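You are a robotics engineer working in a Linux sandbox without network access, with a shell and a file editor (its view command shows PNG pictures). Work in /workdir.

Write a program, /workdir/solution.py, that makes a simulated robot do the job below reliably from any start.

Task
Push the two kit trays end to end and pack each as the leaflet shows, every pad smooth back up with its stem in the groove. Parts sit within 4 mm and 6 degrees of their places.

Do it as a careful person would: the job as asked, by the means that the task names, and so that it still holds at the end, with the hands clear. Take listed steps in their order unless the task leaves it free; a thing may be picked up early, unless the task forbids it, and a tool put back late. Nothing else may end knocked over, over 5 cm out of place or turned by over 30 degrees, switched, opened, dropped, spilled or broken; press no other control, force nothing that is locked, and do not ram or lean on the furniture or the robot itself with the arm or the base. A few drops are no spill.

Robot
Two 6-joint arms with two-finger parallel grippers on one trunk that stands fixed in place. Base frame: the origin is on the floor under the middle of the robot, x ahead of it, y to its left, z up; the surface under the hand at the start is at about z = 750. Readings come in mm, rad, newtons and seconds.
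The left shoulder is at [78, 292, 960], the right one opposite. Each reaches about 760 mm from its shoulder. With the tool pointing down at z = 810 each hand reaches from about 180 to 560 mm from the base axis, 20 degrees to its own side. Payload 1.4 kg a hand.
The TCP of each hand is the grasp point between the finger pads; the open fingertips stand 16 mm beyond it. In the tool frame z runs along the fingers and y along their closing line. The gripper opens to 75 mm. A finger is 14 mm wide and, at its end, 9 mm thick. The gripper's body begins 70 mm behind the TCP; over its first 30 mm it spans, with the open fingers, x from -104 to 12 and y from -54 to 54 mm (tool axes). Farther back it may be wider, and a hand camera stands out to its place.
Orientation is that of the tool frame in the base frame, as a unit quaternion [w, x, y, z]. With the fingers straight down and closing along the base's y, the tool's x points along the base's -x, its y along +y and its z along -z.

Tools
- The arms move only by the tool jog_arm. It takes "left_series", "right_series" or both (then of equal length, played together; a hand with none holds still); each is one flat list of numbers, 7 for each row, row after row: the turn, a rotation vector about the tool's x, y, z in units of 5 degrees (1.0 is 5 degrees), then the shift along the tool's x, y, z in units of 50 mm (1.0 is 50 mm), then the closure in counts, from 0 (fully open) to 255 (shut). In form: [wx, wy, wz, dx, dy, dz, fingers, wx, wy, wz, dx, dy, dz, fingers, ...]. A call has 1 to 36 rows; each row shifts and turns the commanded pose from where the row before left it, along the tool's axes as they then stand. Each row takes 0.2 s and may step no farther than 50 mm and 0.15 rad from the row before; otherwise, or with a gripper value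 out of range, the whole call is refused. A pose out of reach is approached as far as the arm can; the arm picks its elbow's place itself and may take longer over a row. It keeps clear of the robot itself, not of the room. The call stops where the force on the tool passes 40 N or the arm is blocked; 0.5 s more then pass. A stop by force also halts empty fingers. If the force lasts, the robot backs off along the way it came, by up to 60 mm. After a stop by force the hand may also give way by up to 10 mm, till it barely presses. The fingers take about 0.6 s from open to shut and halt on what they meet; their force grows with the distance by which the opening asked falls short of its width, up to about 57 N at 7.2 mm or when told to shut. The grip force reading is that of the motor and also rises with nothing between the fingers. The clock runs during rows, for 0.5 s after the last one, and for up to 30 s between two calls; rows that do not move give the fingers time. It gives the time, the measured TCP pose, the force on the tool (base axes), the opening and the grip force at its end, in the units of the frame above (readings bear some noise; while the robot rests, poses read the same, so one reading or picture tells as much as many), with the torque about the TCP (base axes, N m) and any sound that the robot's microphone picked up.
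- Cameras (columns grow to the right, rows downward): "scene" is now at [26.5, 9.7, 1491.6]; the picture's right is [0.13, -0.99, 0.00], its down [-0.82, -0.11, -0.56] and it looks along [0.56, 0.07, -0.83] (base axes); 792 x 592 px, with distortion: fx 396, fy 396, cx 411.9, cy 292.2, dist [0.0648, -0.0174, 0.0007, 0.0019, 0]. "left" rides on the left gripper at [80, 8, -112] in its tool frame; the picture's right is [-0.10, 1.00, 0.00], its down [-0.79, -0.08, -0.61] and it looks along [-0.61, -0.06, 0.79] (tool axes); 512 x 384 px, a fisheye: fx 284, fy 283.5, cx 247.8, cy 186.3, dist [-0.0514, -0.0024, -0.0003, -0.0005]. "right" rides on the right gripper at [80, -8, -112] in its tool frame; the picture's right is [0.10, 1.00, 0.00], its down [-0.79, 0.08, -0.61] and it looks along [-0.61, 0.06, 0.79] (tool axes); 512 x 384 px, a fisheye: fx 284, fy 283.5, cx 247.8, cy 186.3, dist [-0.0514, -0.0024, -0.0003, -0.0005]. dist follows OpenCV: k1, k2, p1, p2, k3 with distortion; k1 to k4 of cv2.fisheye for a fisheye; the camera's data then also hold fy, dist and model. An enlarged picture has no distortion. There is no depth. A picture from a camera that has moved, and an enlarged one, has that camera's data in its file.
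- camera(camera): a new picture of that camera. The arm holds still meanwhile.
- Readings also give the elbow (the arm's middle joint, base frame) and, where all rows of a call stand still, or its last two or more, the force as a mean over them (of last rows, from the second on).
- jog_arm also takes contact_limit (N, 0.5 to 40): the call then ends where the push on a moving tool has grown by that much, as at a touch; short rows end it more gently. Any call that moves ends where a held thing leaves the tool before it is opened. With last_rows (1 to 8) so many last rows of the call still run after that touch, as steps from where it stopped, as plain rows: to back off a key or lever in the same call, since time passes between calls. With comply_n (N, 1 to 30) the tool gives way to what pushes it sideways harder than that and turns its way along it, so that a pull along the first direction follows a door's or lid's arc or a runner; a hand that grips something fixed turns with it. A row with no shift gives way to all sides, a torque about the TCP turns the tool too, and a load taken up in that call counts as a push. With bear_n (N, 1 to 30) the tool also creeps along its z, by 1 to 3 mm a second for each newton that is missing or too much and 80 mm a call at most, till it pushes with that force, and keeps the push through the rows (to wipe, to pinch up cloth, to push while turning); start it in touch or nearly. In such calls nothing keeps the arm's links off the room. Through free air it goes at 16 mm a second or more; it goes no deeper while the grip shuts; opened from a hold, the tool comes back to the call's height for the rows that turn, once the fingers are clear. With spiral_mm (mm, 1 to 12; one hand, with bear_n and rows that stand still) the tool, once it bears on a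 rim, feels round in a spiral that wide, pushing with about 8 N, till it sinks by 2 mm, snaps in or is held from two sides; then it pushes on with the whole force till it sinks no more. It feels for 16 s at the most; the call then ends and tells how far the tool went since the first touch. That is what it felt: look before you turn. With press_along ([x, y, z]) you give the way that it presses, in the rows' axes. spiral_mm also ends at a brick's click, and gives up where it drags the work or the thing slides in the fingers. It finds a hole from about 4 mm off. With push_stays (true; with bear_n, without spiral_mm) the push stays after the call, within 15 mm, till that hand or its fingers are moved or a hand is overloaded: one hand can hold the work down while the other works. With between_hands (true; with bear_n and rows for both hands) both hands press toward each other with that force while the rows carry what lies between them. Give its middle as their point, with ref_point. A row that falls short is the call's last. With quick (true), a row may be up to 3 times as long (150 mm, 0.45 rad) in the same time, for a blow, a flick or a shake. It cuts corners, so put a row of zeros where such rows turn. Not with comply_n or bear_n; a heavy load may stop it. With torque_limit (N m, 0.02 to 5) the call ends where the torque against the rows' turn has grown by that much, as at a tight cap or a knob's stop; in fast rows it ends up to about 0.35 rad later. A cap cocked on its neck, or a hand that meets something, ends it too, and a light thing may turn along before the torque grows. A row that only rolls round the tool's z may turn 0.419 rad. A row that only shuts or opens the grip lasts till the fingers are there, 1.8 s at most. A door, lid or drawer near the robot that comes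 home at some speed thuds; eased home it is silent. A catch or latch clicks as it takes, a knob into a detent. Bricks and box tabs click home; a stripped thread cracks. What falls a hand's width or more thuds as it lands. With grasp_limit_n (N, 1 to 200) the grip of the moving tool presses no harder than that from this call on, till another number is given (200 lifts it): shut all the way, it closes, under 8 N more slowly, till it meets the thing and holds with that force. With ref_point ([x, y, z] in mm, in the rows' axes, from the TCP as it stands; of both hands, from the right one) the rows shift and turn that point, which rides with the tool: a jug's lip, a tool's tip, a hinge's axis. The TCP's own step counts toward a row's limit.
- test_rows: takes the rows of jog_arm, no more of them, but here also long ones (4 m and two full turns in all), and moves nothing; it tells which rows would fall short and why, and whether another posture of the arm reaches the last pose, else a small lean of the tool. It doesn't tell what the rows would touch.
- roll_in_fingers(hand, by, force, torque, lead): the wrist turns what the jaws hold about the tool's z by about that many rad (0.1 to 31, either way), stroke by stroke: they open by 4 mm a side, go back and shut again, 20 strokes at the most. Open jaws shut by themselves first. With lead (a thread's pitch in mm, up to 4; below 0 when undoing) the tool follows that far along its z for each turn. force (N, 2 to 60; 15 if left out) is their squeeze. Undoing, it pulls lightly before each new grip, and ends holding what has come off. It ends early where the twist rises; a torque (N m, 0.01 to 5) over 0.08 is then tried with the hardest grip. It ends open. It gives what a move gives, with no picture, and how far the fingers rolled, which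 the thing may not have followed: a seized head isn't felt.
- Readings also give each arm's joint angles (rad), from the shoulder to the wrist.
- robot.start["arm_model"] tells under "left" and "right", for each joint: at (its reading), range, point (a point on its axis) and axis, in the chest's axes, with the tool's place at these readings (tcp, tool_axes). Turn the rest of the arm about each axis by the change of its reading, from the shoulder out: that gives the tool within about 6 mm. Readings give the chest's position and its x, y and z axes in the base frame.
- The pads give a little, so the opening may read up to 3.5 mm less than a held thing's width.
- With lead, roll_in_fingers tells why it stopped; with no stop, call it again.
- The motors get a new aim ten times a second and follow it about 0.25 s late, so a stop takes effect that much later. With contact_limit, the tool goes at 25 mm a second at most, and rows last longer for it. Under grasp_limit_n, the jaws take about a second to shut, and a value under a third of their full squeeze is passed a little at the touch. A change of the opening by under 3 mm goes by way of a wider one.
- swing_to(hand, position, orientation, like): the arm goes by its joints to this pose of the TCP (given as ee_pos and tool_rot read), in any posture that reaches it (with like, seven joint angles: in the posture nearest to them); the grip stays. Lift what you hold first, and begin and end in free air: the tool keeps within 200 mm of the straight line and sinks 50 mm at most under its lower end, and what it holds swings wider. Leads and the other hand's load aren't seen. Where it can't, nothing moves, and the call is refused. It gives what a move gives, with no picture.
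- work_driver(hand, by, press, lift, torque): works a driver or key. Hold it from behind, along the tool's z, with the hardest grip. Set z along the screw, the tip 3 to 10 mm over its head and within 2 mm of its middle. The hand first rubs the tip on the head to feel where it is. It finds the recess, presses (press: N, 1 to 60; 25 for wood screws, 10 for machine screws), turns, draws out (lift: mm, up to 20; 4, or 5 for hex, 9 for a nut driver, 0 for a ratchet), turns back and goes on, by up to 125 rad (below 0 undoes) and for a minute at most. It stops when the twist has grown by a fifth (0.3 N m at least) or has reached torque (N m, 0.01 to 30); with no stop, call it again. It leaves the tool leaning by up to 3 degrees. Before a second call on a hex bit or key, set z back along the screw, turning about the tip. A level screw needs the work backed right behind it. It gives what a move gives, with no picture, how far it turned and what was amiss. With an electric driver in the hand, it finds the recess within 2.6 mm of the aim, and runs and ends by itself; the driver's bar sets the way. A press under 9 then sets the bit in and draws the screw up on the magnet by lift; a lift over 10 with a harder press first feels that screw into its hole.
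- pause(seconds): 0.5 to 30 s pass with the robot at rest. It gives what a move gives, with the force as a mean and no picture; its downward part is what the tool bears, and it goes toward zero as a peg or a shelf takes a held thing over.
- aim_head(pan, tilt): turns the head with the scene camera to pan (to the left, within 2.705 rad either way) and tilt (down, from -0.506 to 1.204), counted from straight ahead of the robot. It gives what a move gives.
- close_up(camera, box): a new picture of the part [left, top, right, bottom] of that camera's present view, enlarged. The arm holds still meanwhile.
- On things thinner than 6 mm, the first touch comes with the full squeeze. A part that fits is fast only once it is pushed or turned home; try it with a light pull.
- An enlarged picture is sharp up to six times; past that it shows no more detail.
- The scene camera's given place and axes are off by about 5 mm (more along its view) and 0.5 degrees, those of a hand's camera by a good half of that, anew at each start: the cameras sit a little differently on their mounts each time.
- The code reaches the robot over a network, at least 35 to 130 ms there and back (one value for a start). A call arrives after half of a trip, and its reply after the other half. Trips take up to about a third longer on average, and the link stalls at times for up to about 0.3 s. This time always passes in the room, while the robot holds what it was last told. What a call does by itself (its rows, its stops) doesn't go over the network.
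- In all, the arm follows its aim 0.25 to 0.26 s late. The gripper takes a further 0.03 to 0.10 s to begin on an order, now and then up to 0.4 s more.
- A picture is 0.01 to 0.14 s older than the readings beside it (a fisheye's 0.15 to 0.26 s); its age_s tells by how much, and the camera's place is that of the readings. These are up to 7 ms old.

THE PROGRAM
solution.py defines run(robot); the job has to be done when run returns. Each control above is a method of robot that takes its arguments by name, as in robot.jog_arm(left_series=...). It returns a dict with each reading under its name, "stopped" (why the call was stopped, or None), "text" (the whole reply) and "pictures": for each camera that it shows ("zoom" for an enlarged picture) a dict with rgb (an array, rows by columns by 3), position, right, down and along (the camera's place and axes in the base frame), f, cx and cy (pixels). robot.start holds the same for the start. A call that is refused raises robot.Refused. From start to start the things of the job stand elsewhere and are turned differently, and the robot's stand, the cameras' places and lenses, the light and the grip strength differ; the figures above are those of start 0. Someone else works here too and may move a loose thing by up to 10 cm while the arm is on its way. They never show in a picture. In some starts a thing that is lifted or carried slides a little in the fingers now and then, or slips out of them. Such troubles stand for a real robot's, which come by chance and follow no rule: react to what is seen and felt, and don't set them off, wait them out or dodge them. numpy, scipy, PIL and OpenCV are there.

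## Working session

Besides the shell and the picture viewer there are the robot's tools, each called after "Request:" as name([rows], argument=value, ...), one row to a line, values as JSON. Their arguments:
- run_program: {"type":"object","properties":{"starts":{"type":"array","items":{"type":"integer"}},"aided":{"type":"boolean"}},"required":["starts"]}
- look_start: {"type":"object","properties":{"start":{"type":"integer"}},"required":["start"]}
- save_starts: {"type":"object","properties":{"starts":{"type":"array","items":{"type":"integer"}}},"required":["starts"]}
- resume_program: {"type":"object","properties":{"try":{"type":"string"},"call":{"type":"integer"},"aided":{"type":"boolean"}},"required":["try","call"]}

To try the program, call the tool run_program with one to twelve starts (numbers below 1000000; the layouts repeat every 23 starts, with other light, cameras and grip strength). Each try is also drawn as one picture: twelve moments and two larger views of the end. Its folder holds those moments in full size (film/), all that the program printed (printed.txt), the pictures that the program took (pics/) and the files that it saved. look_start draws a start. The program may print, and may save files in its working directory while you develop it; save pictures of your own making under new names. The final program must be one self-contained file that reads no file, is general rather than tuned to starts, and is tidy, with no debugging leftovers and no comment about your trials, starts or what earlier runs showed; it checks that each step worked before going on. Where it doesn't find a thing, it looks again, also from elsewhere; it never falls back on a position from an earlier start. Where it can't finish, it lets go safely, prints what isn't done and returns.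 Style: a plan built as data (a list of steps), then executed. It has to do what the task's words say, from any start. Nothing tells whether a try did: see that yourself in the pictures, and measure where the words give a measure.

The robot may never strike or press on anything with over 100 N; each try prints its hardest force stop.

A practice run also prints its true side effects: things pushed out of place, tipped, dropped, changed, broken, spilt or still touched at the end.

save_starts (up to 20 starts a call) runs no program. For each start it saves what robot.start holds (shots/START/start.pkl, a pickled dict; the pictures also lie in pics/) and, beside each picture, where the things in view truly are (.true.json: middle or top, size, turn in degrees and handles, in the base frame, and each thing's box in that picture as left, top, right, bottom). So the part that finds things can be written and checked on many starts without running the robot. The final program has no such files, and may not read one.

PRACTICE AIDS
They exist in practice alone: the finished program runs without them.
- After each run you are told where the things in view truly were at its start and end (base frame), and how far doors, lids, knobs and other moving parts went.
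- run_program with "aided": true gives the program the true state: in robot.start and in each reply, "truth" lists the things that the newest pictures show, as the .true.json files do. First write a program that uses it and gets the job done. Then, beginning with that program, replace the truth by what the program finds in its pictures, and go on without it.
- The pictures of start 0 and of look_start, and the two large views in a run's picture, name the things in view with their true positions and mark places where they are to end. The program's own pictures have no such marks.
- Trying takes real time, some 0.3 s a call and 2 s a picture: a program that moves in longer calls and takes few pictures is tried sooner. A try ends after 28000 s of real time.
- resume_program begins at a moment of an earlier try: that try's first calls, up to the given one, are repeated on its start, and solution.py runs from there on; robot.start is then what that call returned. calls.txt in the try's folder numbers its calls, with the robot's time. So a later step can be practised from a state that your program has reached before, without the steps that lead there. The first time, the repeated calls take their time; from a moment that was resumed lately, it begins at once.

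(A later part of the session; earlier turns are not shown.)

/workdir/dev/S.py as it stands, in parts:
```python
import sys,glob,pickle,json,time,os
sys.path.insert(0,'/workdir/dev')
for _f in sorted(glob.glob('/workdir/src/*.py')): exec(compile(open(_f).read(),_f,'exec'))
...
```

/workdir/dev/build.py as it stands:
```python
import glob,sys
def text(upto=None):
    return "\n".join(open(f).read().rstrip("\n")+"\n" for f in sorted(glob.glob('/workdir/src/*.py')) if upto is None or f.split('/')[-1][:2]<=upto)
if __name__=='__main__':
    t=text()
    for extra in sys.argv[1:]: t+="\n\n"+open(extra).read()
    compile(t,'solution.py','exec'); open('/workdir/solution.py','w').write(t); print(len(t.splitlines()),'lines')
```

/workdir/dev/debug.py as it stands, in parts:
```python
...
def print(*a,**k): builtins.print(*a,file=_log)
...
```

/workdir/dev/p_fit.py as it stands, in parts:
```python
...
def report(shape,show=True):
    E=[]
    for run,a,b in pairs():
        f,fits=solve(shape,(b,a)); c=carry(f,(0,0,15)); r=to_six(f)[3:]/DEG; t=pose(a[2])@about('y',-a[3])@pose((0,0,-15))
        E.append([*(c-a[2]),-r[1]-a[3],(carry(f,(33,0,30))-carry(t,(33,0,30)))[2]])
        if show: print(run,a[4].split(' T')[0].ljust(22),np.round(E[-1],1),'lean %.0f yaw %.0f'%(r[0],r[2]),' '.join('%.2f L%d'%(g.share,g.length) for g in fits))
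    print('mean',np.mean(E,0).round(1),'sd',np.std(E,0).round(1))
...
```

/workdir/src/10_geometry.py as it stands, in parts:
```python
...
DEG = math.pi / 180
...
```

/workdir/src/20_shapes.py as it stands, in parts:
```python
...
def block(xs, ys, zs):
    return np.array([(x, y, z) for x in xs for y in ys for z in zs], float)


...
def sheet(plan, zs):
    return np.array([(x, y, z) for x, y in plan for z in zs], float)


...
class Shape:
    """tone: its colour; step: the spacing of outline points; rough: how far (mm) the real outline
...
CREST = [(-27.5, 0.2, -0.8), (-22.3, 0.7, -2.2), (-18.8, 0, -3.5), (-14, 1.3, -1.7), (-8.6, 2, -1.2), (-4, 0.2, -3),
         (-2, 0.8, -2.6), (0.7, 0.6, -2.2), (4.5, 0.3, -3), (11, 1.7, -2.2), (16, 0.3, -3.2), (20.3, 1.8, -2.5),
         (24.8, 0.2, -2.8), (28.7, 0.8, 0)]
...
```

```bash
cd /workdir; cat src/20_shapes.py; cat dev/go.sh dev/st.sh; cat dev/p_fit.py | head -50
```

```text
# ---------------------------------------------------------------- shapes
# Each shape is a set of convex solids. A tray's frame lies under its middle, x away from the
# groove's side and y towards the cable's end; a part's axes are those of its tray when packed.

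def block(xs, ys, zs):
    return np.array([(x, y, z) for x in xs for y in ys for z in zs], float)


def slab(half_x, half_y, radius, levels, centre=(0, 0)):
    """An upright solid with rounded corners; levels are (height, inset) pairs."""
    angles = np.arange(32) * math.pi / 16 + math.pi / 32
    ring = np.c_[np.cos(angles), np.sin(angles)]
    core = np.sign(ring) * (half_x - radius, half_y - radius) + centre
    return np.vstack([np.c_[core + ring * (radius - inset), np.full(32, z)] for z, inset in levels])


def peg(centre, radius, low, high):
    return slab(radius, radius, radius, [(low, 0), (high, 0)], centre)


def axle(levels):
    """A round solid along y; levels are (y, radius) pairs."""
    angles = np.arange(48) * math.pi / 24
    return np.vstack([np.c_[r * np.cos(angles), np.full(48, y), r * np.sin(angles)] for y, r in levels])


def prism(profile, ys):
    return np.array([(x, y, z) for x, z in profile for y in ys], float)


def sheet(plan, zs):
    return np.array([(x, y, z) for x, y in plan for z in zs], float)


def planes_of(solid):
    return np.unique(ConvexHull(solid).equations.round(3), axis=0)


class Shape:
    """tone: its colour; step: the spacing of outline points; rough: how far (mm) the real outline
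    strays; share and length: how much of the outline must be found; drawn: how many of the
    solids give an outline; marks: solids of the opposite tone; walls: what hides other things,
    where not the solids themselves; telltale: points that have its tone only if it is the right
    way round."""

    def __init__(self, solids, tone, step=2.0, rough=0.15, share=0.5, length=60, drawn=None, marks=(), walls=None,
                 telltale=None):
        self.plain, solids = len(solids), [*solids, *marks]
        self.solids, self.tone, self.step, self.rough = solids, tone, step, rough
        self.share, self.length, self.drawn, self.telltale = share, length, drawn, telltale
        self.planes = [planes_of(solid) for solid in solids]
        self.blockers = [planes_of(solid) for solid in walls] if walls else self.planes
        self.points, self.bulk = np.vstack(solids), np.vstack(walls or solids)
        self.middle = (self.points.min(0) + self.points.max(0)) / 2


TRAY = Shape(
    [slab(73.5, 117.5, 10.5, [(97, 0), (100, 0), (101.5, 0.4), (102.6, 1.5), (103, 3)])], "pulp",
    step=4.0, rough=0.25, share=0.65, length=160,
    walls=[block((-73, 73), (107, 117), (97, 103)), block((-73, 73), (-117, -106), (97, 103)),
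           block((-73, -63), (-117, 117), (97, 103)), block((64, 73), (-117, 117), (97, 103)),
           block((-66, 66), (106, 109), (30, 100)), block((-66, 66), (-108, -105), (0, 100)),
           block((-66, -63), (-108, 108), (30, 100)), block((-66, -33), (-66, 28), (30, 100)),
           block((-66, -33), (70, 85), (30, 100)), block((12, 34), (-4, 28), (30, 96)),
           block((12, 34), (-80, -44), (30, 96)), block((12, 66), (-80, 28), (30, 69)),
           block((34, 66), (17, 30), (30, 100)), block((57, 66), (-80, -14), (30, 94)),
           block((34, 66), (28, 71), (30, 87)), block((12, 66), (69, 107), (30, 60))],
    telltale=np.vstack([block(np.r_[-58:-38:4], np.r_[-60:-38:4, -16:22:4], [100]),
                        block(np.r_[17:32:4], np.r_[-72:-48:4], [95])]))
POST = Shape([axle([(-99.5, 38.6), (-97.3, 43.8), (-94.5, 46), (-89, 43.8), (-86.9, 38.6)]),
              axle([(-90, 19.1), (97, 19.1), (99.5, 18)]),
              np.vstack([axle([(32.9, 40), (56.8, 40)]) + (-0.3, 0, 1.1), prism([(37, 43.1)], (32.9, 56.8))]),
              peg((54.1, 44.9), 10.9, 34.9, 42.9), block((33, 54.1), (34, 55.8), (34.9, 40.9))],
             "dark", step=3.0, rough=0.3)
LINK = Shape([block((-8.7, 8.7), (-37.5, 40), (0, 14.2)), peg((0, 44.3), 10.7, 0, 16), peg((0, -45.3), 9.3, 0, 14)],
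             "steel", rough=0.3, share=0.7)
PAD = Shape([slab(50.9, 43, 11.5, [(0, 1.7), (1.7, 0), (6.4, 0), (7.9, 1.5)]), block((-63, -49), (-4.2, 4.2), (1, 7.4))],
            "dark", step=3.0, share=0.65, telltale=block(np.r_[-61:-54:2], (-2, 0, 2), [7]))
CABLE = Shape(
    [sheet([(-41.5, -4.1), (-41.3, 5.7), (-27.7, 12.9), (-21.5, 13.7), (2, 6), (2, -2.4), (-20.4, -9.1), (-29.6, -9.3),
            (-37.7, -6.8)], (-1.5, 9)),
     sheet([(2, 6.8), (24.2, 13.2), (34.6, 11.5), (41.5, 8.5), (45.2, 3.7), (44.5, -2.6), (34.6, -8.1), (24.9, -9.1),
            (2, -3)], (-1.5, 8)),
     carry(flat(15, 0, 0, -8.4), block((-1.4, 20.5), (-7.2, 7.1), (7, 16.3))), block((-35.6, -20), (-1.5, 6.8), (7, 15.2))],
    "dark", rough=0.4, share=0.5, length=50,
    marks=[carry(flat(15, 0, 0, -8.4), block((20.5, 32), (-5.3, 4.8), (11.8, 16.1))),
           block((-41.9, -35.6), (-1, 5.7), (14, 15.3)),
           sheet([(0.1, 4.2), (2.6, 4.7), (3.5, -1.6), (2.7, -6), (-0.2, -6), (-1.4, 1.3)], (9.5, 11)),
           sheet([(3.7, -2), (-3.7, -12.4), (-5.2, -11.6), (0.6, 1.5)], (11.8, 13.2))])
CREST = [(-27.5, 0.2, -0.8), (-22.3, 0.7, -2.2), (-18.8, 0, -3.5), (-14, 1.3, -1.7), (-8.6, 2, -1.2), (-4, 0.2, -3),
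         (-2, 0.8, -2.6), (0.7, 0.6, -2.2), (4.5, 0.3, -3), (11, 1.7, -2.2), (16, 0.3, -3.2), (20.3, 1.8, -2.5),
         (24.8, 0.2, -2.8), (28.7, 0.8, 0)]
POUCH = Shape([sheet([(x - 0.7, y + 0.8) for x, *ys in pair for y in ys], (29, 29.2)) for pair in zip(CREST, CREST[1:])],
              "grey", step=1.0, rough=0.3, share=0.5, length=40, walls=[block((-33, 33), (-2.5, 2.5), (0, 29))])
LIMB = Shape([peg((0, 0), 42, -30, 290)[::4]], "any")
CAMERA = Shape([block((10, 95), (-16, 16), (-125, -88))], "any")
FINGER = [(16, 6.2, -5.1, 0.4, 3.0), (12, 6.5, -9.3, 0.5, 3.5), (0, 7, -17, 0, 5.2), (-12, 7.3, -27, 0.5, 7.0),
          (-25, 7.5, -39.5, 1.4, 12.1), (-38, 7.5, -54, 2.9, 17.5), (-50, 7.5, -78, 4, 22.5), (-64, 8, -100, 4, 25)]


@functools.lru_cache(None)
def hand_shape(gap):
    """The gripper in the tool's frame; FINGER gives z, both edges' x, and the inner and outer y."""
    levels = [np.array([(front, inner, z), (front, outer, z), (back, inner, z), (back, 0.8 * outer, z)])
              + (0, gap / 2, 0) for z, front, back, inner, outer in FINGER]
    pieces = [np.vstack(pair) * (1, side, 1) for pair in zip(levels, levels[1:]) for side in (1, -1)]
    body = [block((-104, 10), (-50, 50), (-85, -64)), peg((-44, 0), 36, -250, -85)[::4]]
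    walls = [np.vstack(pieces[first:last:2]) for first, last in ((0, 6), (1, 6), (6, 14), (7, 14))]
    return Shape(pieces + body, "dark", share=0.7, length=150, drawn=10, walls=walls + body)


def hand_points(gap):
    """Points all over what the gripper and its camera can touch with, in the tool's frame."""
    def filled(*spans):
        return block(*(np.linspace(low, high, int(abs(high - low) / 9) + 2) for low, high in spans))

    fingers = [filled((back, 7), (side * gap / 2, side * (gap / 2 + thick)), zs) for side in (1, -1)
               for zs, back, thick in (((3, -8), -33, 8.5), ((-8, -16), -34, 14.5), ((-16, -32), -53, 16.5),
                                       ((-32, -50), -75, 22.5), ((-50, -70), -100, 27))]
    return np.vstack(fingers + [filled((-104, 12), (-54, 54), (-70, -75)), filled((68, 92), (-20, 20), (-100, -124)),
                                filled((12, 66), (-12, 12), (-100, -105))])
#!/bin/bash
# usage: go.sh STOP [RUN/state_file] [extra python]
cd /workdir; { echo "STOP=$1"; [ -n "$2" ] && echo "RESUME='$2'"; echo "$3"; } > dev/x_cfg.py; python dev/build.py dev/debug.py dev/x_cfg.py
#!/bin/bash
# st.sh RUN FROM TO [lines] [width]
awk -v a="== $2 " -v b="== $3 " 'index($0,a)==1{p=1} index($0,b)==1{p=0} p' /workdir/runs/$1/log.txt | grep -vE "admit| True (0\.[0-9]+/)?[01]\.[6-9]| True 1.00|hand in thing|settle . x[012] |^    belief|lifted gap|open [0-9]+:|REPLY.*(stopped in|left the)" | sed -E 's/ lead .*//; s/, / /g; s/  +/ /g' | cut -c1-${5:-150} | head -${4:-30}
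from S import *
import pickle,sys
SHP={'tray':TRAY,'post':POST,'pad':PAD,'link':LINK,'cable':CABLE}
def load(run):
    out=[]
    for d,rel,c,p,s,oth in pickle.load(open(f'/workdir/runs/{run}/pouchviews.pkl','rb')):
        v=View.__new__(View); v.__dict__=d; v.tones={}; v.slopes={}
        out.append((v,rel,c,p,s,[(SHP[n.split()[0]],r) for n,r in oth if n.split()[0] in SHP]))
    return out
def pairs():
    P=[]
    for run in('054_start6','056_start6','058_start6'):
        L=load(run); P+=[(run[:3],L[i],L[i+1]) for i in range(0,len(L)-1,2)]
    return P
def solve(shape,views,p0=20):
    f0=pose((-26.6,-76.7,84))@about('y',-p0)@pose((0,0,-15)); piv=pose((0,0,15))
    w=World.__new__(World); w.mean,w.cov,w.blocks=np.zeros(0),np.zeros((0,0)),{}; w.forget(0,np.zeros(6)); w.loosen(0,sigmas((1.2,2.5,1.2),(3,7,3)),piv)
    x=np.zeros(6); C=w.cov; fits=[]
    for v,rel,c,p,s,oth in views:
        e=rel@f0@from_six(x); fit=register(v,shape,e,C,oth); fits.append(fit)
        if fit.information is None: continue
        I=np.linalg.inv(np.eye(6)+fit.information@np.diag(sigmas(.3,.15)**2)); info,pull=I@fit.information,I@fit.pull
        here=to_six(inverse(fit.pose)@e); G=C@np.linalg.inv(np.eye(6)+info@C); x=to_six(from_six(x)@from_six(G@(pull-info@here))); C=C-G@info@C
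    return f0@from_six(x),fits
def report(shape,show=True):
    E=[]
    for run,a,b in pairs():
        f,fits=solve(shape,(b,a)); c=carry(f,(0,0,15)); r=to_six(f)[3:]/DEG; t=pose(a[2])@about('y',-a[3])@pose((0,0,-15))
        E.append([*(c-a[2]),-r[1]-a[3],(carry(f,(33,0,30))-carry(t,(33,0,30)))[2]])
        if show: print(run,a[4].split(' T')[0].ljust(22),np.round(E[-1],1),'lean %.0f yaw %.0f'%(r[0],r[2]),' '.join('%.2f L%d'%(g.share,g.length) for g in fits))
    print('mean',np.mean(E,0).round(1),'sd',np.std(E,0).round(1))
if __name__=='__main__': report(POUCH)
```

```bash
cd /workdir; python dev/acc.py 048 TRUE | cut -c1-170 | head -40; cat dev/acc.py; sed -n 1,110p src/30_vision.py
```

```text
## post
0: 3,3,0 y0 e95 | 2,-2,0 y0 e95 || 3: 2,-2,0 y-1 e95 | 0,2,1 y1 e104 || 5: 0,-1,0 y1 e95 | 0,1,0 y-1 e95 || 6: 1,-4,0 y0 e95 | 0,1,-1 y0 e95 || 7: -2,0,0 y-1 e95 | -1,-4,
## link
0: -1,2,0 y0 e17 | -1,3,0 y0 e16 || 3: 1,-2,0 y-1 e16 | 0,-1,0 y-1 e17 || 5: -1,-5,0 y-2 e17 | -2,-5,0 y0 e16 || 6: 0,-1,0 y0 e17 | -1,-3,0 y-1 e17 || 7: 0,-4,0 y0 e16 ||
## pad
0: 0,2,0 y0 e8 | 1,0,0 y0 e8 || 3: 2,0,0 y0 e8 | 1,1,1 y-1 e8 || 5: -1,2,0 y0 e8 | 1,1,0 y-1 e8 || 6: 1,1,0 y0 e8 | 0,-1,0 y-1 e8 || 7: 0,1,1 y0 e8 | 0,2,1 y0 e8 || 11: 1
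## pouch
0: -2,-5,-2 y-1 e67 || 3: -2,2,-2 y-10 e69 || 5: -2,-5,-2 y0 e67 || 6: 0,-5,0 y0 e63 | 0,-2,-2 y2 e63 || 7: 0,-22,20 y-14 e15 | -16,-8,-48 y0 e68 || 11: -2,-5,0 y0 e68 | 
## cable
3: 2,-1,0 y1 e33 || 5: 2,-2,0 y5 e33 | 3,-1,0 y3 e34 || 6: 1,-4,1 y6 e35 | 2,1,0 y-1 e34 || 11: 3,-1,0 y3 e34 | -7,0,-9 y1 e67 || 18: 2,-2,1 y1 e34 || 22: 20,18,34 y2 e17
import sys,glob,re,numpy as np
G={'post':(-2,2.3,55),'link':(44.7,-40.5,82),'pad':(3.7,-27.8,99),'pouch':(-27.3,-76.7,84.5),'cable':(14.3,88,77)}
def fmt(k,l):
    c=[float(x) for x in re.search(r'\[([^\]]*)\]',l).group(1).split()]; y=float(re.search(r'yaw (\S+)',l).group(1)); y=(y+90)%180-90
    if k in('link','pad'): y=(y+90+45)%90-45
    y=(y+45)%90-45
    z=[float(x) for x in re.search(r'z \[([^\]]*)\]',l).group(1).split()]
    return '%.0f,%.0f,%.0f y%.0f e%.0f'%(*np.subtract(c,G[k]),y,z[1]-z[0])
tags=sys.argv[2].split(',') if sys.argv[2:] else ['TRUE']
for k in (sys.argv[3:] or G):
    print('##',k)
    for f in sorted(glob.glob(f'/workdir/runs/{sys.argv[1]}*/log.txt'),key=lambda f:int(f.split('start')[1].split('/')[0].split('_')[0])):
        out=[]
        for l in open(f):
            w=l.split()
            if len(w)>2 and w[0] in tags and k in w[1:3]: out.append((w[0][0]+':' if len(tags)>1 else '')+fmt(k,l))
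        if out: print(f.split('start')[1].split('/')[0]+':',' | '.join(out).replace('-0,','0,').replace('-0 ','0 '),end='\n' if len(tags)>1 else ' || ')
    print()

# ---------------------------------------------------------------- pictures

class View:
    """A picture with its lens; arm is the arm that carried the camera, if any."""

    def __init__(self, picture, arm=None):
        self.rgb = picture["rgb"]
        self.size = np.array(self.rgb.shape[1::-1])
        self.model, self.dist = picture.get("model"), picture.get("dist")
        self.focal = np.array([picture["f"], picture.get("fy", picture["f"])])
        self.centre = np.array([picture["cx"], picture["cy"]])
        self.given = frame_of([picture[key] for key in ("right", "down", "along")], picture["position"])
        self.arm, self.tones, self.slopes = arm, {}, {}

    def pixels(self, points):
        """Where points in the camera's frame appear."""
        radius = np.hypot(points[..., :1], points[..., 1:2]) + 1e-9
        if self.model == "fisheye":
            angle = np.arctan2(radius, points[..., 2:])
            bent = np.minimum(angle, 1.5) ** 2
            plane = points[..., :2] / radius * angle * np.polyval([*self.dist[::-1], 1], bent)
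        else:
            plane = points[..., :2] / np.maximum(points[..., 2:], 1)
        if self.model == "radial":
            k1, k2, p1, p2, k3 = self.dist
            x, y = plane[..., :1], plane[..., 1:]
            r2 = np.minimum(x * x + y * y, 3)
            plane = plane * (1 + k1 * r2 + k2 * r2 ** 2 + k3 * r2 ** 3) + np.concatenate(
                [2 * p1 * x * y + p2 * (r2 + 2 * x * x), p1 * (r2 + 2 * y * y) + 2 * p2 * x * y], -1)
        return plane * self.focal + self.centre

    def shows(self, pixels, border=4):
        inside = ((pixels > border) & (pixels < self.size - 1 - border)).all(-1)
        if self.model == "fisheye":
            inside &= np.linalg.norm(pixels - self.centre, axis=-1) < 0.93 * self.focal[0]
        return inside

    def tone(self, name):
        """A grey picture in which things of that colour stand out bright."""
        if name not in self.tones:
            red, green, blue = cv2.split(cv2.GaussianBlur(self.rgb.astype(np.float32), (0, 0), 0.6))
            colour = np.maximum(np.maximum(green - red, red - blue), 0)
            self.tones[name] = {"dark": lambda: -(green + 1.5 * colour),
                                "steel": lambda: -(green + 1.5 * colour - 5 * np.clip(blue - green, -8, 8) + 40),
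                                "pulp": lambda: red + np.maximum(red - blue, 0),
                                "grey": lambda: green - np.minimum(1.5 * colour, green)}[name]()
        return self.tones[name]

    def slope(self, name, blur):
        """The tone's gradient, scaled so that any clear edge has about length 1."""
        if (name, blur) not in self.slopes:
            tone = cv2.GaussianBlur(self.tone(name), (0, 0), blur)
            slope = np.dstack([cv2.Sobel(tone, -1, 1, 0), cv2.Sobel(tone, -1, 0, 1)]) * blur / 8
            floor = 0.04 * (np.abs(tone) + 30)
            self.slopes[name, blur] = slope / (np.linalg.norm(slope, axis=2) + floor)[..., None]
        return self.slopes[name, blur]


def sample(image, pixels):
    pixels = pixels.astype(np.float32)
    return cv2.remap(image, pixels[..., 0], pixels[..., 1], cv2.INTER_LINEAR, borderMode=cv2.BORDER_REPLICATE)


def crossing(planes, eye, rays, margin):
    """How far along each ray it enters a convex solid; infinite where it misses."""
    towards = rays @ planes[:, :3].T
    towards[np.abs(towards) < 1e-9] = 1e-9
    depth = (margin - planes[:, :3] @ eye - planes[:, 3]) / towards
    enter = np.where(towards < 0, depth, 0).max(1)
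    return np.where(enter < np.where(towards > 0, depth, np.inf).min(1), enter, np.inf)


def outline(shape, relative, step):
    """Points and tangents, in a shape's frame, of its outline as seen from a camera, and which lie on marks."""
    eye = inverse(relative)[:3, 3]
    points, tangents, marked = [], [], []
    for index, solid in enumerate(shape.solids[:shape.drawn]):
        seen = carry(relative, solid)
        axis = seen.mean(0) / np.linalg.norm(seen.mean(0))
        across = np.cross((0, 1, 0), axis)
        plane = seen @ np.array([across, np.cross(axis, across)]).T / np.maximum(seen @ axis, 1)[:, None]
        corners = solid[cv2.convexHull((plane * 1000).astype(np.float32), returnPoints=False)[:, 0]]
        sides = np.roll(corners, -1, 0) - corners
        ends = np.r_[0, np.cumsum(np.linalg.norm(sides, axis=1))]
        along = np.arange(step / 2, ends[-1], step)
        side = np.searchsorted(ends, along) - 1
        tangent = sides[side] / np.diff(ends)[side, None]
        point = corners[side] + tangent * (along - ends[side])[:, None]
        free, mark = np.ones(len(point), bool), index >= shape.plain
        for other, planes in enumerate(shape.planes):
            if other != index:
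                depth = crossing(planes, eye, point - eye, 0.4)
                free &= (1 - depth) * np.linalg.norm(eye) < 2 if mark else np.isinf(depth)
        points.append(point[free])
        tangents.append(-tangent[free] if mark else tangent[free])
        marked.append(np.full(free.sum(), mark))
    return np.vstack(points), np.vstack(tangents), np.concatenate(marked)


def edges(view, shape, relative, others, margin=2.0, border=4):
    """The unhidden outline: its points, pixels, outward normals and the pixels' Jacobians."""
    points, tangents, marked = outline(shape, relative, shape.step)
    seen = carry(relative, points)
    free = view.shows(view.pixels(seen), border) & (seen[:, 2] > 10)
    for other, place in others:
        back = inverse(place)
        rays = seen @ back[:3, :3].T
        depth = np.where(~marked & (other.tone == shape.tone != "pulp"), 1e9, 1)
        for planes in other.blockers:
```

```bash
cd /workdir; python dev/acc.py 048 before,after,TRUE post link | cut -c1-230; ls runs/048_start6 | grep -v '^v' | head -30 | tr '\n' ' '
```

```text
## post
0: b:3,-2,0 y-13 e92 | a:2,-2,0 y-1 e92 | b:3,-1,8 y-7 e94 | a:2,0,-1 y0 e95 | T:3,3,0 y0 e95 | T:2,-2,0 y0 e95
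3: b:1,-2,2 y6 e93 | a:2,-2,0 y0 e95 | b:2,3,0 y-1 e92 | a:2,3,0 y-2 e92 | T:2,-2,0 y-1 e95 | T:0,2,1 y1 e104
5: b:0,1,0 y16 e94 | a:1,1,0 y-1 e95 | b:1,0,0 y-1 e92 | a:1,0,0 y1 e95 | T:0,-1,0 y1 e95 | T:0,1,0 y-1 e95
6: b:2,-2,1 y-41 e92 | a:2,-2,0 y0 e95 | b:3,3,1 y-33 e94 | a:3,3,0 y-1 e94 | T:1,-4,0 y0 e95 | T:0,1,-1 y0 e95
7: b:-2,1,0 y2 e94 | a:-2,1,0 y0 e95 | b:2,2,0 y0 e92 | T:-2,0,0 y-1 e95 | T:-1,-4,1 y0 e104
11: b:-1,0,0 y-5 e94 | a:-1,2,0 y0 e95 | T:-1,-1,0 y0 e95
18: b:2,-2,0 y-1 e93 | a:2,-2,0 y-1 e95 | b:3,-1,8 y-7 e98 | a:2,0,-1 y0 e96 | T:3,-2,0 y0 e95 | T:2,0,0 y0 e95
22: b:3,-3,3 y-2 e92 | a:3,-2,0 y0 e92 | b:2,3,2 y-30 e92 | T:2,-2,0 y0 e95 | T:0,-2,1 y1 e104

## link
0: b:-94,22,29 y0 e17 | a:-94,22,29 y0 e17 | b:1,-4,13 y0 e17 | a:0,-3,0 y0 e17 | b:0,2,12 y0 e17 | a:0,2,0 y-1 e16 | T:-1,2,0 y0 e17 | T:-1,3,0 y0 e16
3: b:-92,20,29 y0 e18 | a:-94,20,29 y0 e17 | b:0,0,15 y0 e22 | a:0,-1,0 y-1 e17 | b:2,-3,13 y0 e17 | a:1,-3,0 y-1 e17 | T:1,-2,0 y-1 e16 | T:0,-1,0 y-1 e17
5: b:-1,-5,12 y-1 e18 | a:-1,-6,-1 y0 e17 | b:0,-3,13 y-2 e22 | a:0,-5,-1 y-2 e17 | T:-1,-5,0 y-2 e17 | T:-2,-5,0 y0 e16
6: b:2,0,13 y0 e17 | a:0,-1,0 y-1 e17 | b:0,-1,12 y-2 e22 | a:1,-1,0 y-1 e16 | T:0,-1,0 y0 e17 | T:-1,-3,0 y-1 e17
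7: T:0,-4,0 y0 e16
11: b:-1,1,12 y0 e18 | a:-2,2,0 y0 e16 | T:-1,2,0 y0 e16
18: b:-2,-2,13 y0 e17 | a:-2,-2,0 y0 e17 | b:-1,-2,12 y0 e17 | a:0,-2,-1 y1 e17 | T:0,-3,0 y1 e17 | T:-1,-1,0 y0 e16
22: T:0,3,19 y-1 e36

calls.txt end_L.jpg end_R.jpg film film.png log.txt moves.txt pics printed.txt solution.py state_0_0.pkl state_10_490.pkl state_11_533.pkl state_12_598.pkl state_1_41.pkl state_2_42.pkl state_3_158.pkl state_4_203.pkl state_5_237.pkl state_6_271.pkl state_7_384.pkl state_8_411.pkl state_9_452.pkl truth.jsonl 
```

View /workdir/runs/048_start6/end_R.jpg

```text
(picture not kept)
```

```bash
cd /workdir; for s in 0 3 6 18 22; do grep -E "release at|before (post|link)" runs/048_start$s/log.txt | sed -E 's/ F .*//; s/ yaw.*//; s/  +/ /g' | paste - - | grep -E "post|link" | head -5| cut -c1-150; done
```

```text
 release at [2.1, -1.2, -0.5, -0.2, -0.4, -0.0]	 before post true [ 1. 0. 55.] belief err [-2.1 0.3 -0.7]
 release at [3.5, 2.5, 6.8, 0.7, -0.9, 0.4]	 before post true [ 1. 1. 63.] belief err [-1. 3.1 -1.3]
 release at [-0.4, 0.7, 2.0, 0.1, -0.2, -0.0]	 before link true [-49. -18. 111.] belief err [ 0.6 -1.3 -1. ]
 release at [1.3, -1.7, 13.8, -0.3, -0.5, 0.1]	 before link true [ 46. -44. 95.] belief err [-0.1 1.9 0.8]
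 release at [0.8, 0.6, 12.0, 0.0, 0.1, 0.1]	 before link true [ 45. -38. 94.] belief err [ 0.5 -1.9 0. ]
 release at [1.9, -2.0, -0.1, -0.1, -0.5, -0.1]	 before post true [-1. 0. 57.] belief err [-0.3 -0.5 -2.2]
 release at [2.4, 2.6, -0.9, 0.5, -0.6, 0.0]	 before post true [ 0.1 5. 55. ] belief err [-0.8 -0.9 -1. ]
 release at [1.0, 0.1, 2.3, 0.3, -0.4, -0.0]	 before link true [-47.4 -20.2 111. ] belief err [ 0.3 0.3 -0.7]
 release at [-0.4, 1.1, 12.3, 0.0, -0.1, 0.2]	 before link true [ 45. -40. 97.] belief err [-0.7 0.6 -2.7]
 release at [1.6, 0.4, 12.4, -0.0, -0.2, -0.0]	 before link true [ 46.2 -43.8 95. ] belief err [ 0.1 3.7 -0.6]
 release at [1.2, -1.4, 0.7, -0.3, -0.4, -0.2]	 before post true [-0. 0. 56.] belief err [-2. 0.1 -0.5]
 release at [2.0, 2.6, 0.8, 0.6, -0.4, 0.1]	 before post true [ 0.8 5. 56. ] belief err [-2.1 -0.9 -0.4]
 release at [0.9, 0.6, 13.4, -0.0, 0.0, -0.1]	 before link true [ 46.4 -40.4 95. ] belief err [-0.8 0.5 0.4]
 release at [-0.5, 0.7, 11.1, -0.2, 0.1, -0.0]	 before link true [ 44.7 -41.2 94. ] belief err [-0.5 1.4 -0.9]
 release at [1.5, -2.1, -0.4, -0.4, -0.2, -0.1]	 before post true [ 0. 0. 55.] belief err [-1.7 -0.6 -0.6]
 release at [4.1, 2.0, 5.9, 0.6, -0.9, 0.1]	 before post true [ 1. 1. 63.] belief err [-0.4 2.5 -2.1]
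 release at [-0.2, 0.2, 12.2, -0.1, -0.1, 0.1]	 before link true [ 43. -42. 95.] belief err [ 1.5 1.7 -0.8]
 release at [1.0, 0.4, 12.7, 0.1, -0.2, 0.1]	 before link true [ 44. -43. 94.] belief err [1.6 2.9 0.7]
 release at [4.1, -1.0, 2.0, -0.2, -0.7, -0.0]	 before post true [ 1.1 -0.9 58. ] belief err [-0.2 1.4 -1. ]
 release at [2.0, 1.8, 1.2, 0.5, -0.4, -0.2]	 before post true [-0.3 5. 57. ] belief err [-1. -1.7 -0.9]
```

```bash
cd /workdir; for s in 3 6 18; do awk '/^== 3 /{p=1} /^== 5 /{p=0} p' runs/048_start$s/log.txt | grep -B2 -E "^  press" -A1 | sed -E 's/ lead .*//; s/ bias .*//; s/, / /g; s/  +/ /g' | cut -c1-90 | grep -v '^--' | tail -8; done
```

```text
 settle l x1 [0.2 0.0 0.9 -0.1 -0.3 -0.1]
 settle l x1 [-0.8 0.8 -0.0 -0.0 -0.1 0.1]
 press l x3 [1.9 -0.8 1.9 -0.2 -0.5 0.0] F [ 1.7 -0.9 0.1]
 release at [1.9 -2.0 -0.1 -0.1 -0.5 -0.1] F [ 1.5 -0.2 2.1]
 settle r x3 [0.4 1.1 0.6 0.2 -0.2 0.0]
 settle r x2 [-0.3 -1.0 -0.6 -0.2 -0.2 0.1]
 press r x3 [2.2 1.6 2.1 0.4 -0.6 0.1] F [0.5 0.6 2.9]
 release at [2.4 2.6 -0.9 0.5 -0.6 0.0] F [-0.8 1.5 3.9]
 settle l x6 [0.4 -0.6 0.3 -0.1 -0.1 -0.1]
 settle l x2 [-0.1 0.6 -1.2 0.1 0.3 0.1]
 press l x3 [1.4 -1.0 2.7 -0.3 -0.3 -0.1] F [-0.6 -1.6 6.5]
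 release at [1.2 -1.4 0.7 -0.3 -0.4 -0.2] F [-1. -1.6 6.2]
 settle r x1 [-0.2 0.6 -1.4 0.2 -0.2 -0.0]
 settle r x1 [-0.1 0.4 -1.5 0.1 -0.0 -0.1]
 press r x3 [2.0 1.5 3.7 0.4 -0.4 -0.1] F [-1.6 -0.2 4.5]
 release at [2.0 2.6 0.8 0.6 -0.4 0.1] F [-3. -2.1 4.1]
 settle r x1 [-0.2 0.0 -0.6 -0.2 0.3 -0.1]
 settle r x1 [-0.4 0.6 0.7 0.1 -0.2 -0.1]
 press r x3 [0.8 0.3 10.5 0.2 -0.6 0.3] F [-2.2 -1.3 10.8]
 settle r x1 [0.3 0.7 0.2 0.2 -0.3 0.1]
 settle r x1 [-0.5 0.6 0.5 0.2 0.1 0.3]
 settle r x1 [0.2 0.3 -0.1 0.1 -0.0 -0.0]
 press r x3 [2.9 0.7 8.3 0.4 -1.0 -0.1] F [-2.4 -0.3 4.9]
 release at [4.1 2.0 5.9 0.6 -0.9 0.1] F [-2. -2.2 5.2]
```

```bash
cd /workdir; for s in 3 5 18; do awk '/^== 5 /{p=1} /^== 7 /{p=0} p' runs/048_start$s/log.txt | grep -E "belief link|before link|packed link|^  press|MOVED.*tray|^ pick" | sed -E 's/ lead .*//; s/ bias .*//; s/ tilt .*//; s/ at \[.*grip//; s/, / /g; s/  +/ /g' | cut -c1-100 | tail -12; echo; done
```

```text
 pick link 2 right room 19 [-0.0 -1.9 26.6 23.5 -23.5 87.8]
 belief link true [ 48. -42. 141.] belief err [-1.5 -1.3 -1.7] yaw -89.0
 belief link true [ 44. -43. 116.] belief err [-1.3 -0.2 -0.8] yaw -90.0
 press r x1 [-1.0 0.0 1.1 -0.0 -0.1 0.2] F [ 2.2 -0.3 0.8]
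 before link true [ 45. -40. 97.] belief err [-0.7 0.6 -2.7] yaw -90.0
 packed link true [ 44.3 -41.8 82. ] belief err [-0.1 0.9 -1.1] yaw -91.0
 pick link 1 right room 36 [0.0 -2.6 26.5 -11.8 -11.8 -89.4]
 belief link true [ 45.2 -44.8 143. ] belief err [ 1.2 0.3 -0.5] yaw -91.0
 belief link true [ 44.2 -43.8 117. ] belief err [ 1.3 0.9 -0. ] yaw -90.0
 press r x2 [1.0 -0.6 1.3 -0.0 -0.2 -0.0] F [-4.2 -2.1 -0.1]
 before link true [ 46.2 -43.8 95. ] belief err [ 0.1 3.7 -0.6] yaw -90.0
 packed link true [ 45.5 -43.6 82. ] belief err [0.5 2.8 3.7] yaw -91.0

 belief link true [ 47.3 -42.6 115. ] belief err [-0.2 -1.7 0.4] yaw -90.0
 press r x3 [2.8 0.2 10.2 0.5 -1.0 -0.3] F [-1. -4.7 19.6]
 belief link true [ 46.5 -42.4 116. ] belief err [ 1.7 0.7 -0.3] yaw -91.0
 press r x3 [2.7 -0.1 10.1 0.6 -0.8 0.2] F [-1.9 -4.6 21.5]
 belief link true [ 46.5 -43.4 116. ] belief err [ 0.8 0.4 -0.8] yaw -91.0
 press r x3 [3.5 0.9 10.0 0.7 -1.3 0.1] F [-1.2 -2.8 17.4]
 belief link true [ 48.6 -44.3 140. ] belief err [ 1.1 0.1 -1. ] yaw -91.0
 belief link true [ 46.5 -42.4 117. ] belief err [ 1.2 0. -0.8] yaw -92.0
 belief link true [ 46.5 -43.4 118. ] belief err [ 0.6 0.4 -0.4] yaw -92.0
 press r x2 [-0.5 -0.5 1.9 -0.0 0.0 -0.1] F [ 0.1 -1.2 3.5]
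 before link true [ 44.5 -43.5 95. ] belief err [-0.9 2. -0. ] yaw -92.0
 packed link true [ 44.8 -45.2 82. ] belief err [1.3 3.4 5. ] yaw -92.0

 pick link 1 right room 21 [-0.0 -6.4 25.5 35.2 -35.2 84.9]
 belief link true [ 41. -44. 136.] belief err [ 0.4 -0.2 1.3] yaw -90.0
 belief link true [ 44. -43. 115.] belief err [ 0.5 -0.3 0.5] yaw -90.0
 press r x1 [-0.8 -0.9 1.1 -0.1 -0.1 0.1] F [ 0.8 -0.5 1.7]
 before link true [ 43. -42. 95.] belief err [ 1.5 1.7 -0.8] yaw -90.0
 packed link true [ 43. -42. 82.] belief err [0.6 0.1 0.9] yaw -90.0
 pick link 2 right room 26 [0.0 2.6 26.5 11.8 -11.8 89.4]
 belief link true [ 42. -44. 142.] belief err [0.2 0.2 0.6] yaw -91.0
 belief link true [ 42. -41. 115.] belief err [ 0.4 -0. 1.1] yaw -90.0
 press r x2 [0.3 -0.6 1.7 0.1 -0.2 0.1] F [-2.7 -0.8 1.1]
 before link true [ 44. -43. 94.] belief err [1.6 2.9 0.7] yaw -90.0
 packed link true [ 45. -43. 82.] belief err [1.1 0.1 1.7] yaw -89.0
```

```bash
cd /workdir; grep -hE "left the tool|slipped" runs/0[3-5]*/log.txt | cut -c1-120 | sort | uniq -c | sort -rn | head; grep -lE "left the tool|slipped" runs/*/log.txt | tr '\n' ' '; grep -E "^== |STOPPED|SOUND|MOVED|^ pick|TROUBLE|pack a.*:" runs/048_start11/log.txt | sed -E 's/ grip .*//; s/  +/ /g' | cut -c1-140 | sed -n '1,200p' | awk '/^== 3 /{p=1} /^== 7 /{p=0} p' | head -40
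```

```text
      1 pack a post into the right tray: the right arm was stopped (stopped in row 13 (right hand): the held thing left the tool
      1 pack a link into the left tray: the right arm was stopped (stopped in row 17 (right hand): the held thing left the tool;
      1 pack a cable into the right tray: the right arm was stopped (stopped in row 14 (right hand): the held thing left the too
      1 TROUBLE the right arm was stopped (stopped in row 1 (right hand): the held thing left the tool; the commanded pose is no
      1   STOPPED stopped in row 17 (right hand): the held thing left the tool; the commanded pose is now the measured one
      1   STOPPED stopped in row 14 (right hand): the held thing left the tool; the commanded pose is now the measured one
      1   STOPPED stopped in row 13 (right hand): the held thing left the tool; the commanded pose is now the measured one
      1   STOPPED stopped in row 1 (right hand): the held thing left the tool; the commanded pose is now the measured one
      1   REPLY 595 stopped in row 14 (right hand) the held thing left the tool; the commanded pose is now the measured one
      1   REPLY 414 stopped in row 17 (right hand) the held thing left the tool; the commanded pose is now the measured one
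runs/045_start1/log.txt runs/048_start11/log.txt runs/048_start22/log.txt == 3 pack a post into the left tray call 101 t 142 real 203
 pick post 1 left room 34 at [574.4, 2.7, 802.0, 0.1, 0.9, 0.4]
== 4 pack a post into the right tray call 131 t 183 real 244
 pick post 2 right room 22 at [575.0, -244.2, 801.2, -0.1, 0.6, 0.1]
 STOPPED stopped in row 13 (right hand): the held thing left the tool; the commanded pose is now the measured one
pack a post into the right tray: the right arm was stopped (stopped in row 13 (right hand): the held thing left the tool; the commanded pose
 MOVED call 144 kit tray [ 376. -165. 801.] -> [ 352. -168. 801.] yaw -88.0 tilt 0 z [750.0, 853.0]
 MOVED call 144 kit post [ 568. -246. 804.] -> [ 467. -185. 800.] yaw -177.0 tilt 92 z [738.0, 863.0]
pack a post into the right tray: the right arm can't reach there
pack a post into the right tray: the right arm can't reach there
pack a post into the right tray: the right arm can't reach there
== 5 pack a link into the left tray call 183 t 292 real 348
 MOVED call 206 kit post [ 467. -185. 800.] -> [ 484. -184. 800.] yaw -177.0 tilt 92 z [728.0, 872.0]
 pick link 2 right room 2 at [387.4, -504.1, 755.9, 0.5, -0.2, -9.7]
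pack a link into the left tray: the right hand did not get to its place
pack a link into the left tray: the right hand did not get to its place
 STOPPED stopped in row 17 (right hand): the held thing left the tool; the commanded pose is now the measured one
 SOUND heard: thud
pack a link into the left tray: the right arm was stopped (stopped in row 17 (right hand): the held thing left the tool; the commanded pose 
 SOUND heard: thud
 MOVED call 417 kit link arm [ 192. -557. 976.] -> [-679. -479. 8.] yaw 122.0 tilt 0 z [0.0, 16.0]
pack a link into the left tray: the right arm can't reach there
== 6 pack a link into the right tray call 431 t 591 real 701
 pick link 1 right room 53 at [338.9, -495.8, 755.9, 0.7, -0.9, -6.6]
```

```bash
cd /workdir; cp -r src src_bak_1; cd dev; cat > /tmp/t.py <<'EOF'
import sys; sys.path.insert(0,'/workdir/dev')
from p_fit import *
for z in (29,28.2,27.8):
    sh=Shape([sheet([(x - 0.7, y + 0.8) for x, *ys in pair for y in ys], (z, z+.2)) for pair in zip(CREST, CREST[1:])],"grey", step=1.0, rough=0.3, share=0.5, length=40, walls=[block((-33, 33), (-2.5, 2.5), (0, 29))])
    print(z,end=' '); report(sh,False)
def seat(p):
    s,c=math.sin(p*DEG),math.cos(p*DEG); x=-62.5+33*c+30*s
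    return np.array([x,53.3+(19.1+(x+10)*s)/c])
for p in (3,10,13): print(p,seat(p)-seat(13))
EOF
python /tmp/t.py; grep -n "def moved" -A8 ../src/10_geometry.py; grep -n "def difference" -A5 ../src/10_geometry.py;  grep -n "^def " ../src/10_geometry.py | cut -d' ' -f2- | tr '\n' ' '
```

```text
29 mean [-0.1 -0.5 -1.1 -2.6 -2.2] sd [0.5 0.9 0.5 3.3 1.5]
28.2 mean [ 0.  -0.5 -1.  -1.8 -1.7] sd [0.5 0.8 0.5 2.5 1.3]
27.8 mean [-0.  -0.5 -0.8 -1.8 -1.6] sd [0.5 0.8 0.5 2.2 1.2]
3 [-4.38  1.72]
10 [-1.19  0.32]
13 [0. 0.]
55:def moved(frame, shift=(0, 0, 0), turn=(0, 0, 0)):
56-    """A pose shifted along the base axes and turned about its own origin."""
57-    out = pose(turn=turn) @ frame
58-    out[:3, 3] = frame[:3, 3] + shift
59-    return out
60-
61-
62-def carry(frame, points):
63-    return np.asarray(points, float) @ frame[:3, :3].T + frame[:3, 3]
50:def difference(goal, now):
51-    """The shift and the turn, in base axes, that lead from one pose to another."""
52-    return np.r_[goal[:3, 3] - now[:3, 3], to_six(goal @ inverse(now))[3:]]
53-
54-
55-def moved(frame, shift=(0, 0, 0), turn=(0, 0, 0)):
pose(shift=(0, 0, 0), turn=(0, 0, 0)): about(axis, degrees): inverse(frame): from_six(six): to_six(frame): difference(goal, now): moved(frame, shift=(0, 0, 0), turn=(0, 0, 0)): carry(frame, points): flat(x, y, z, degrees): heading(frame): wrapped(degrees): frame_of(axes, position): quaternion_pose(position, quaternion): sigmas(shift, degrees): 
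```

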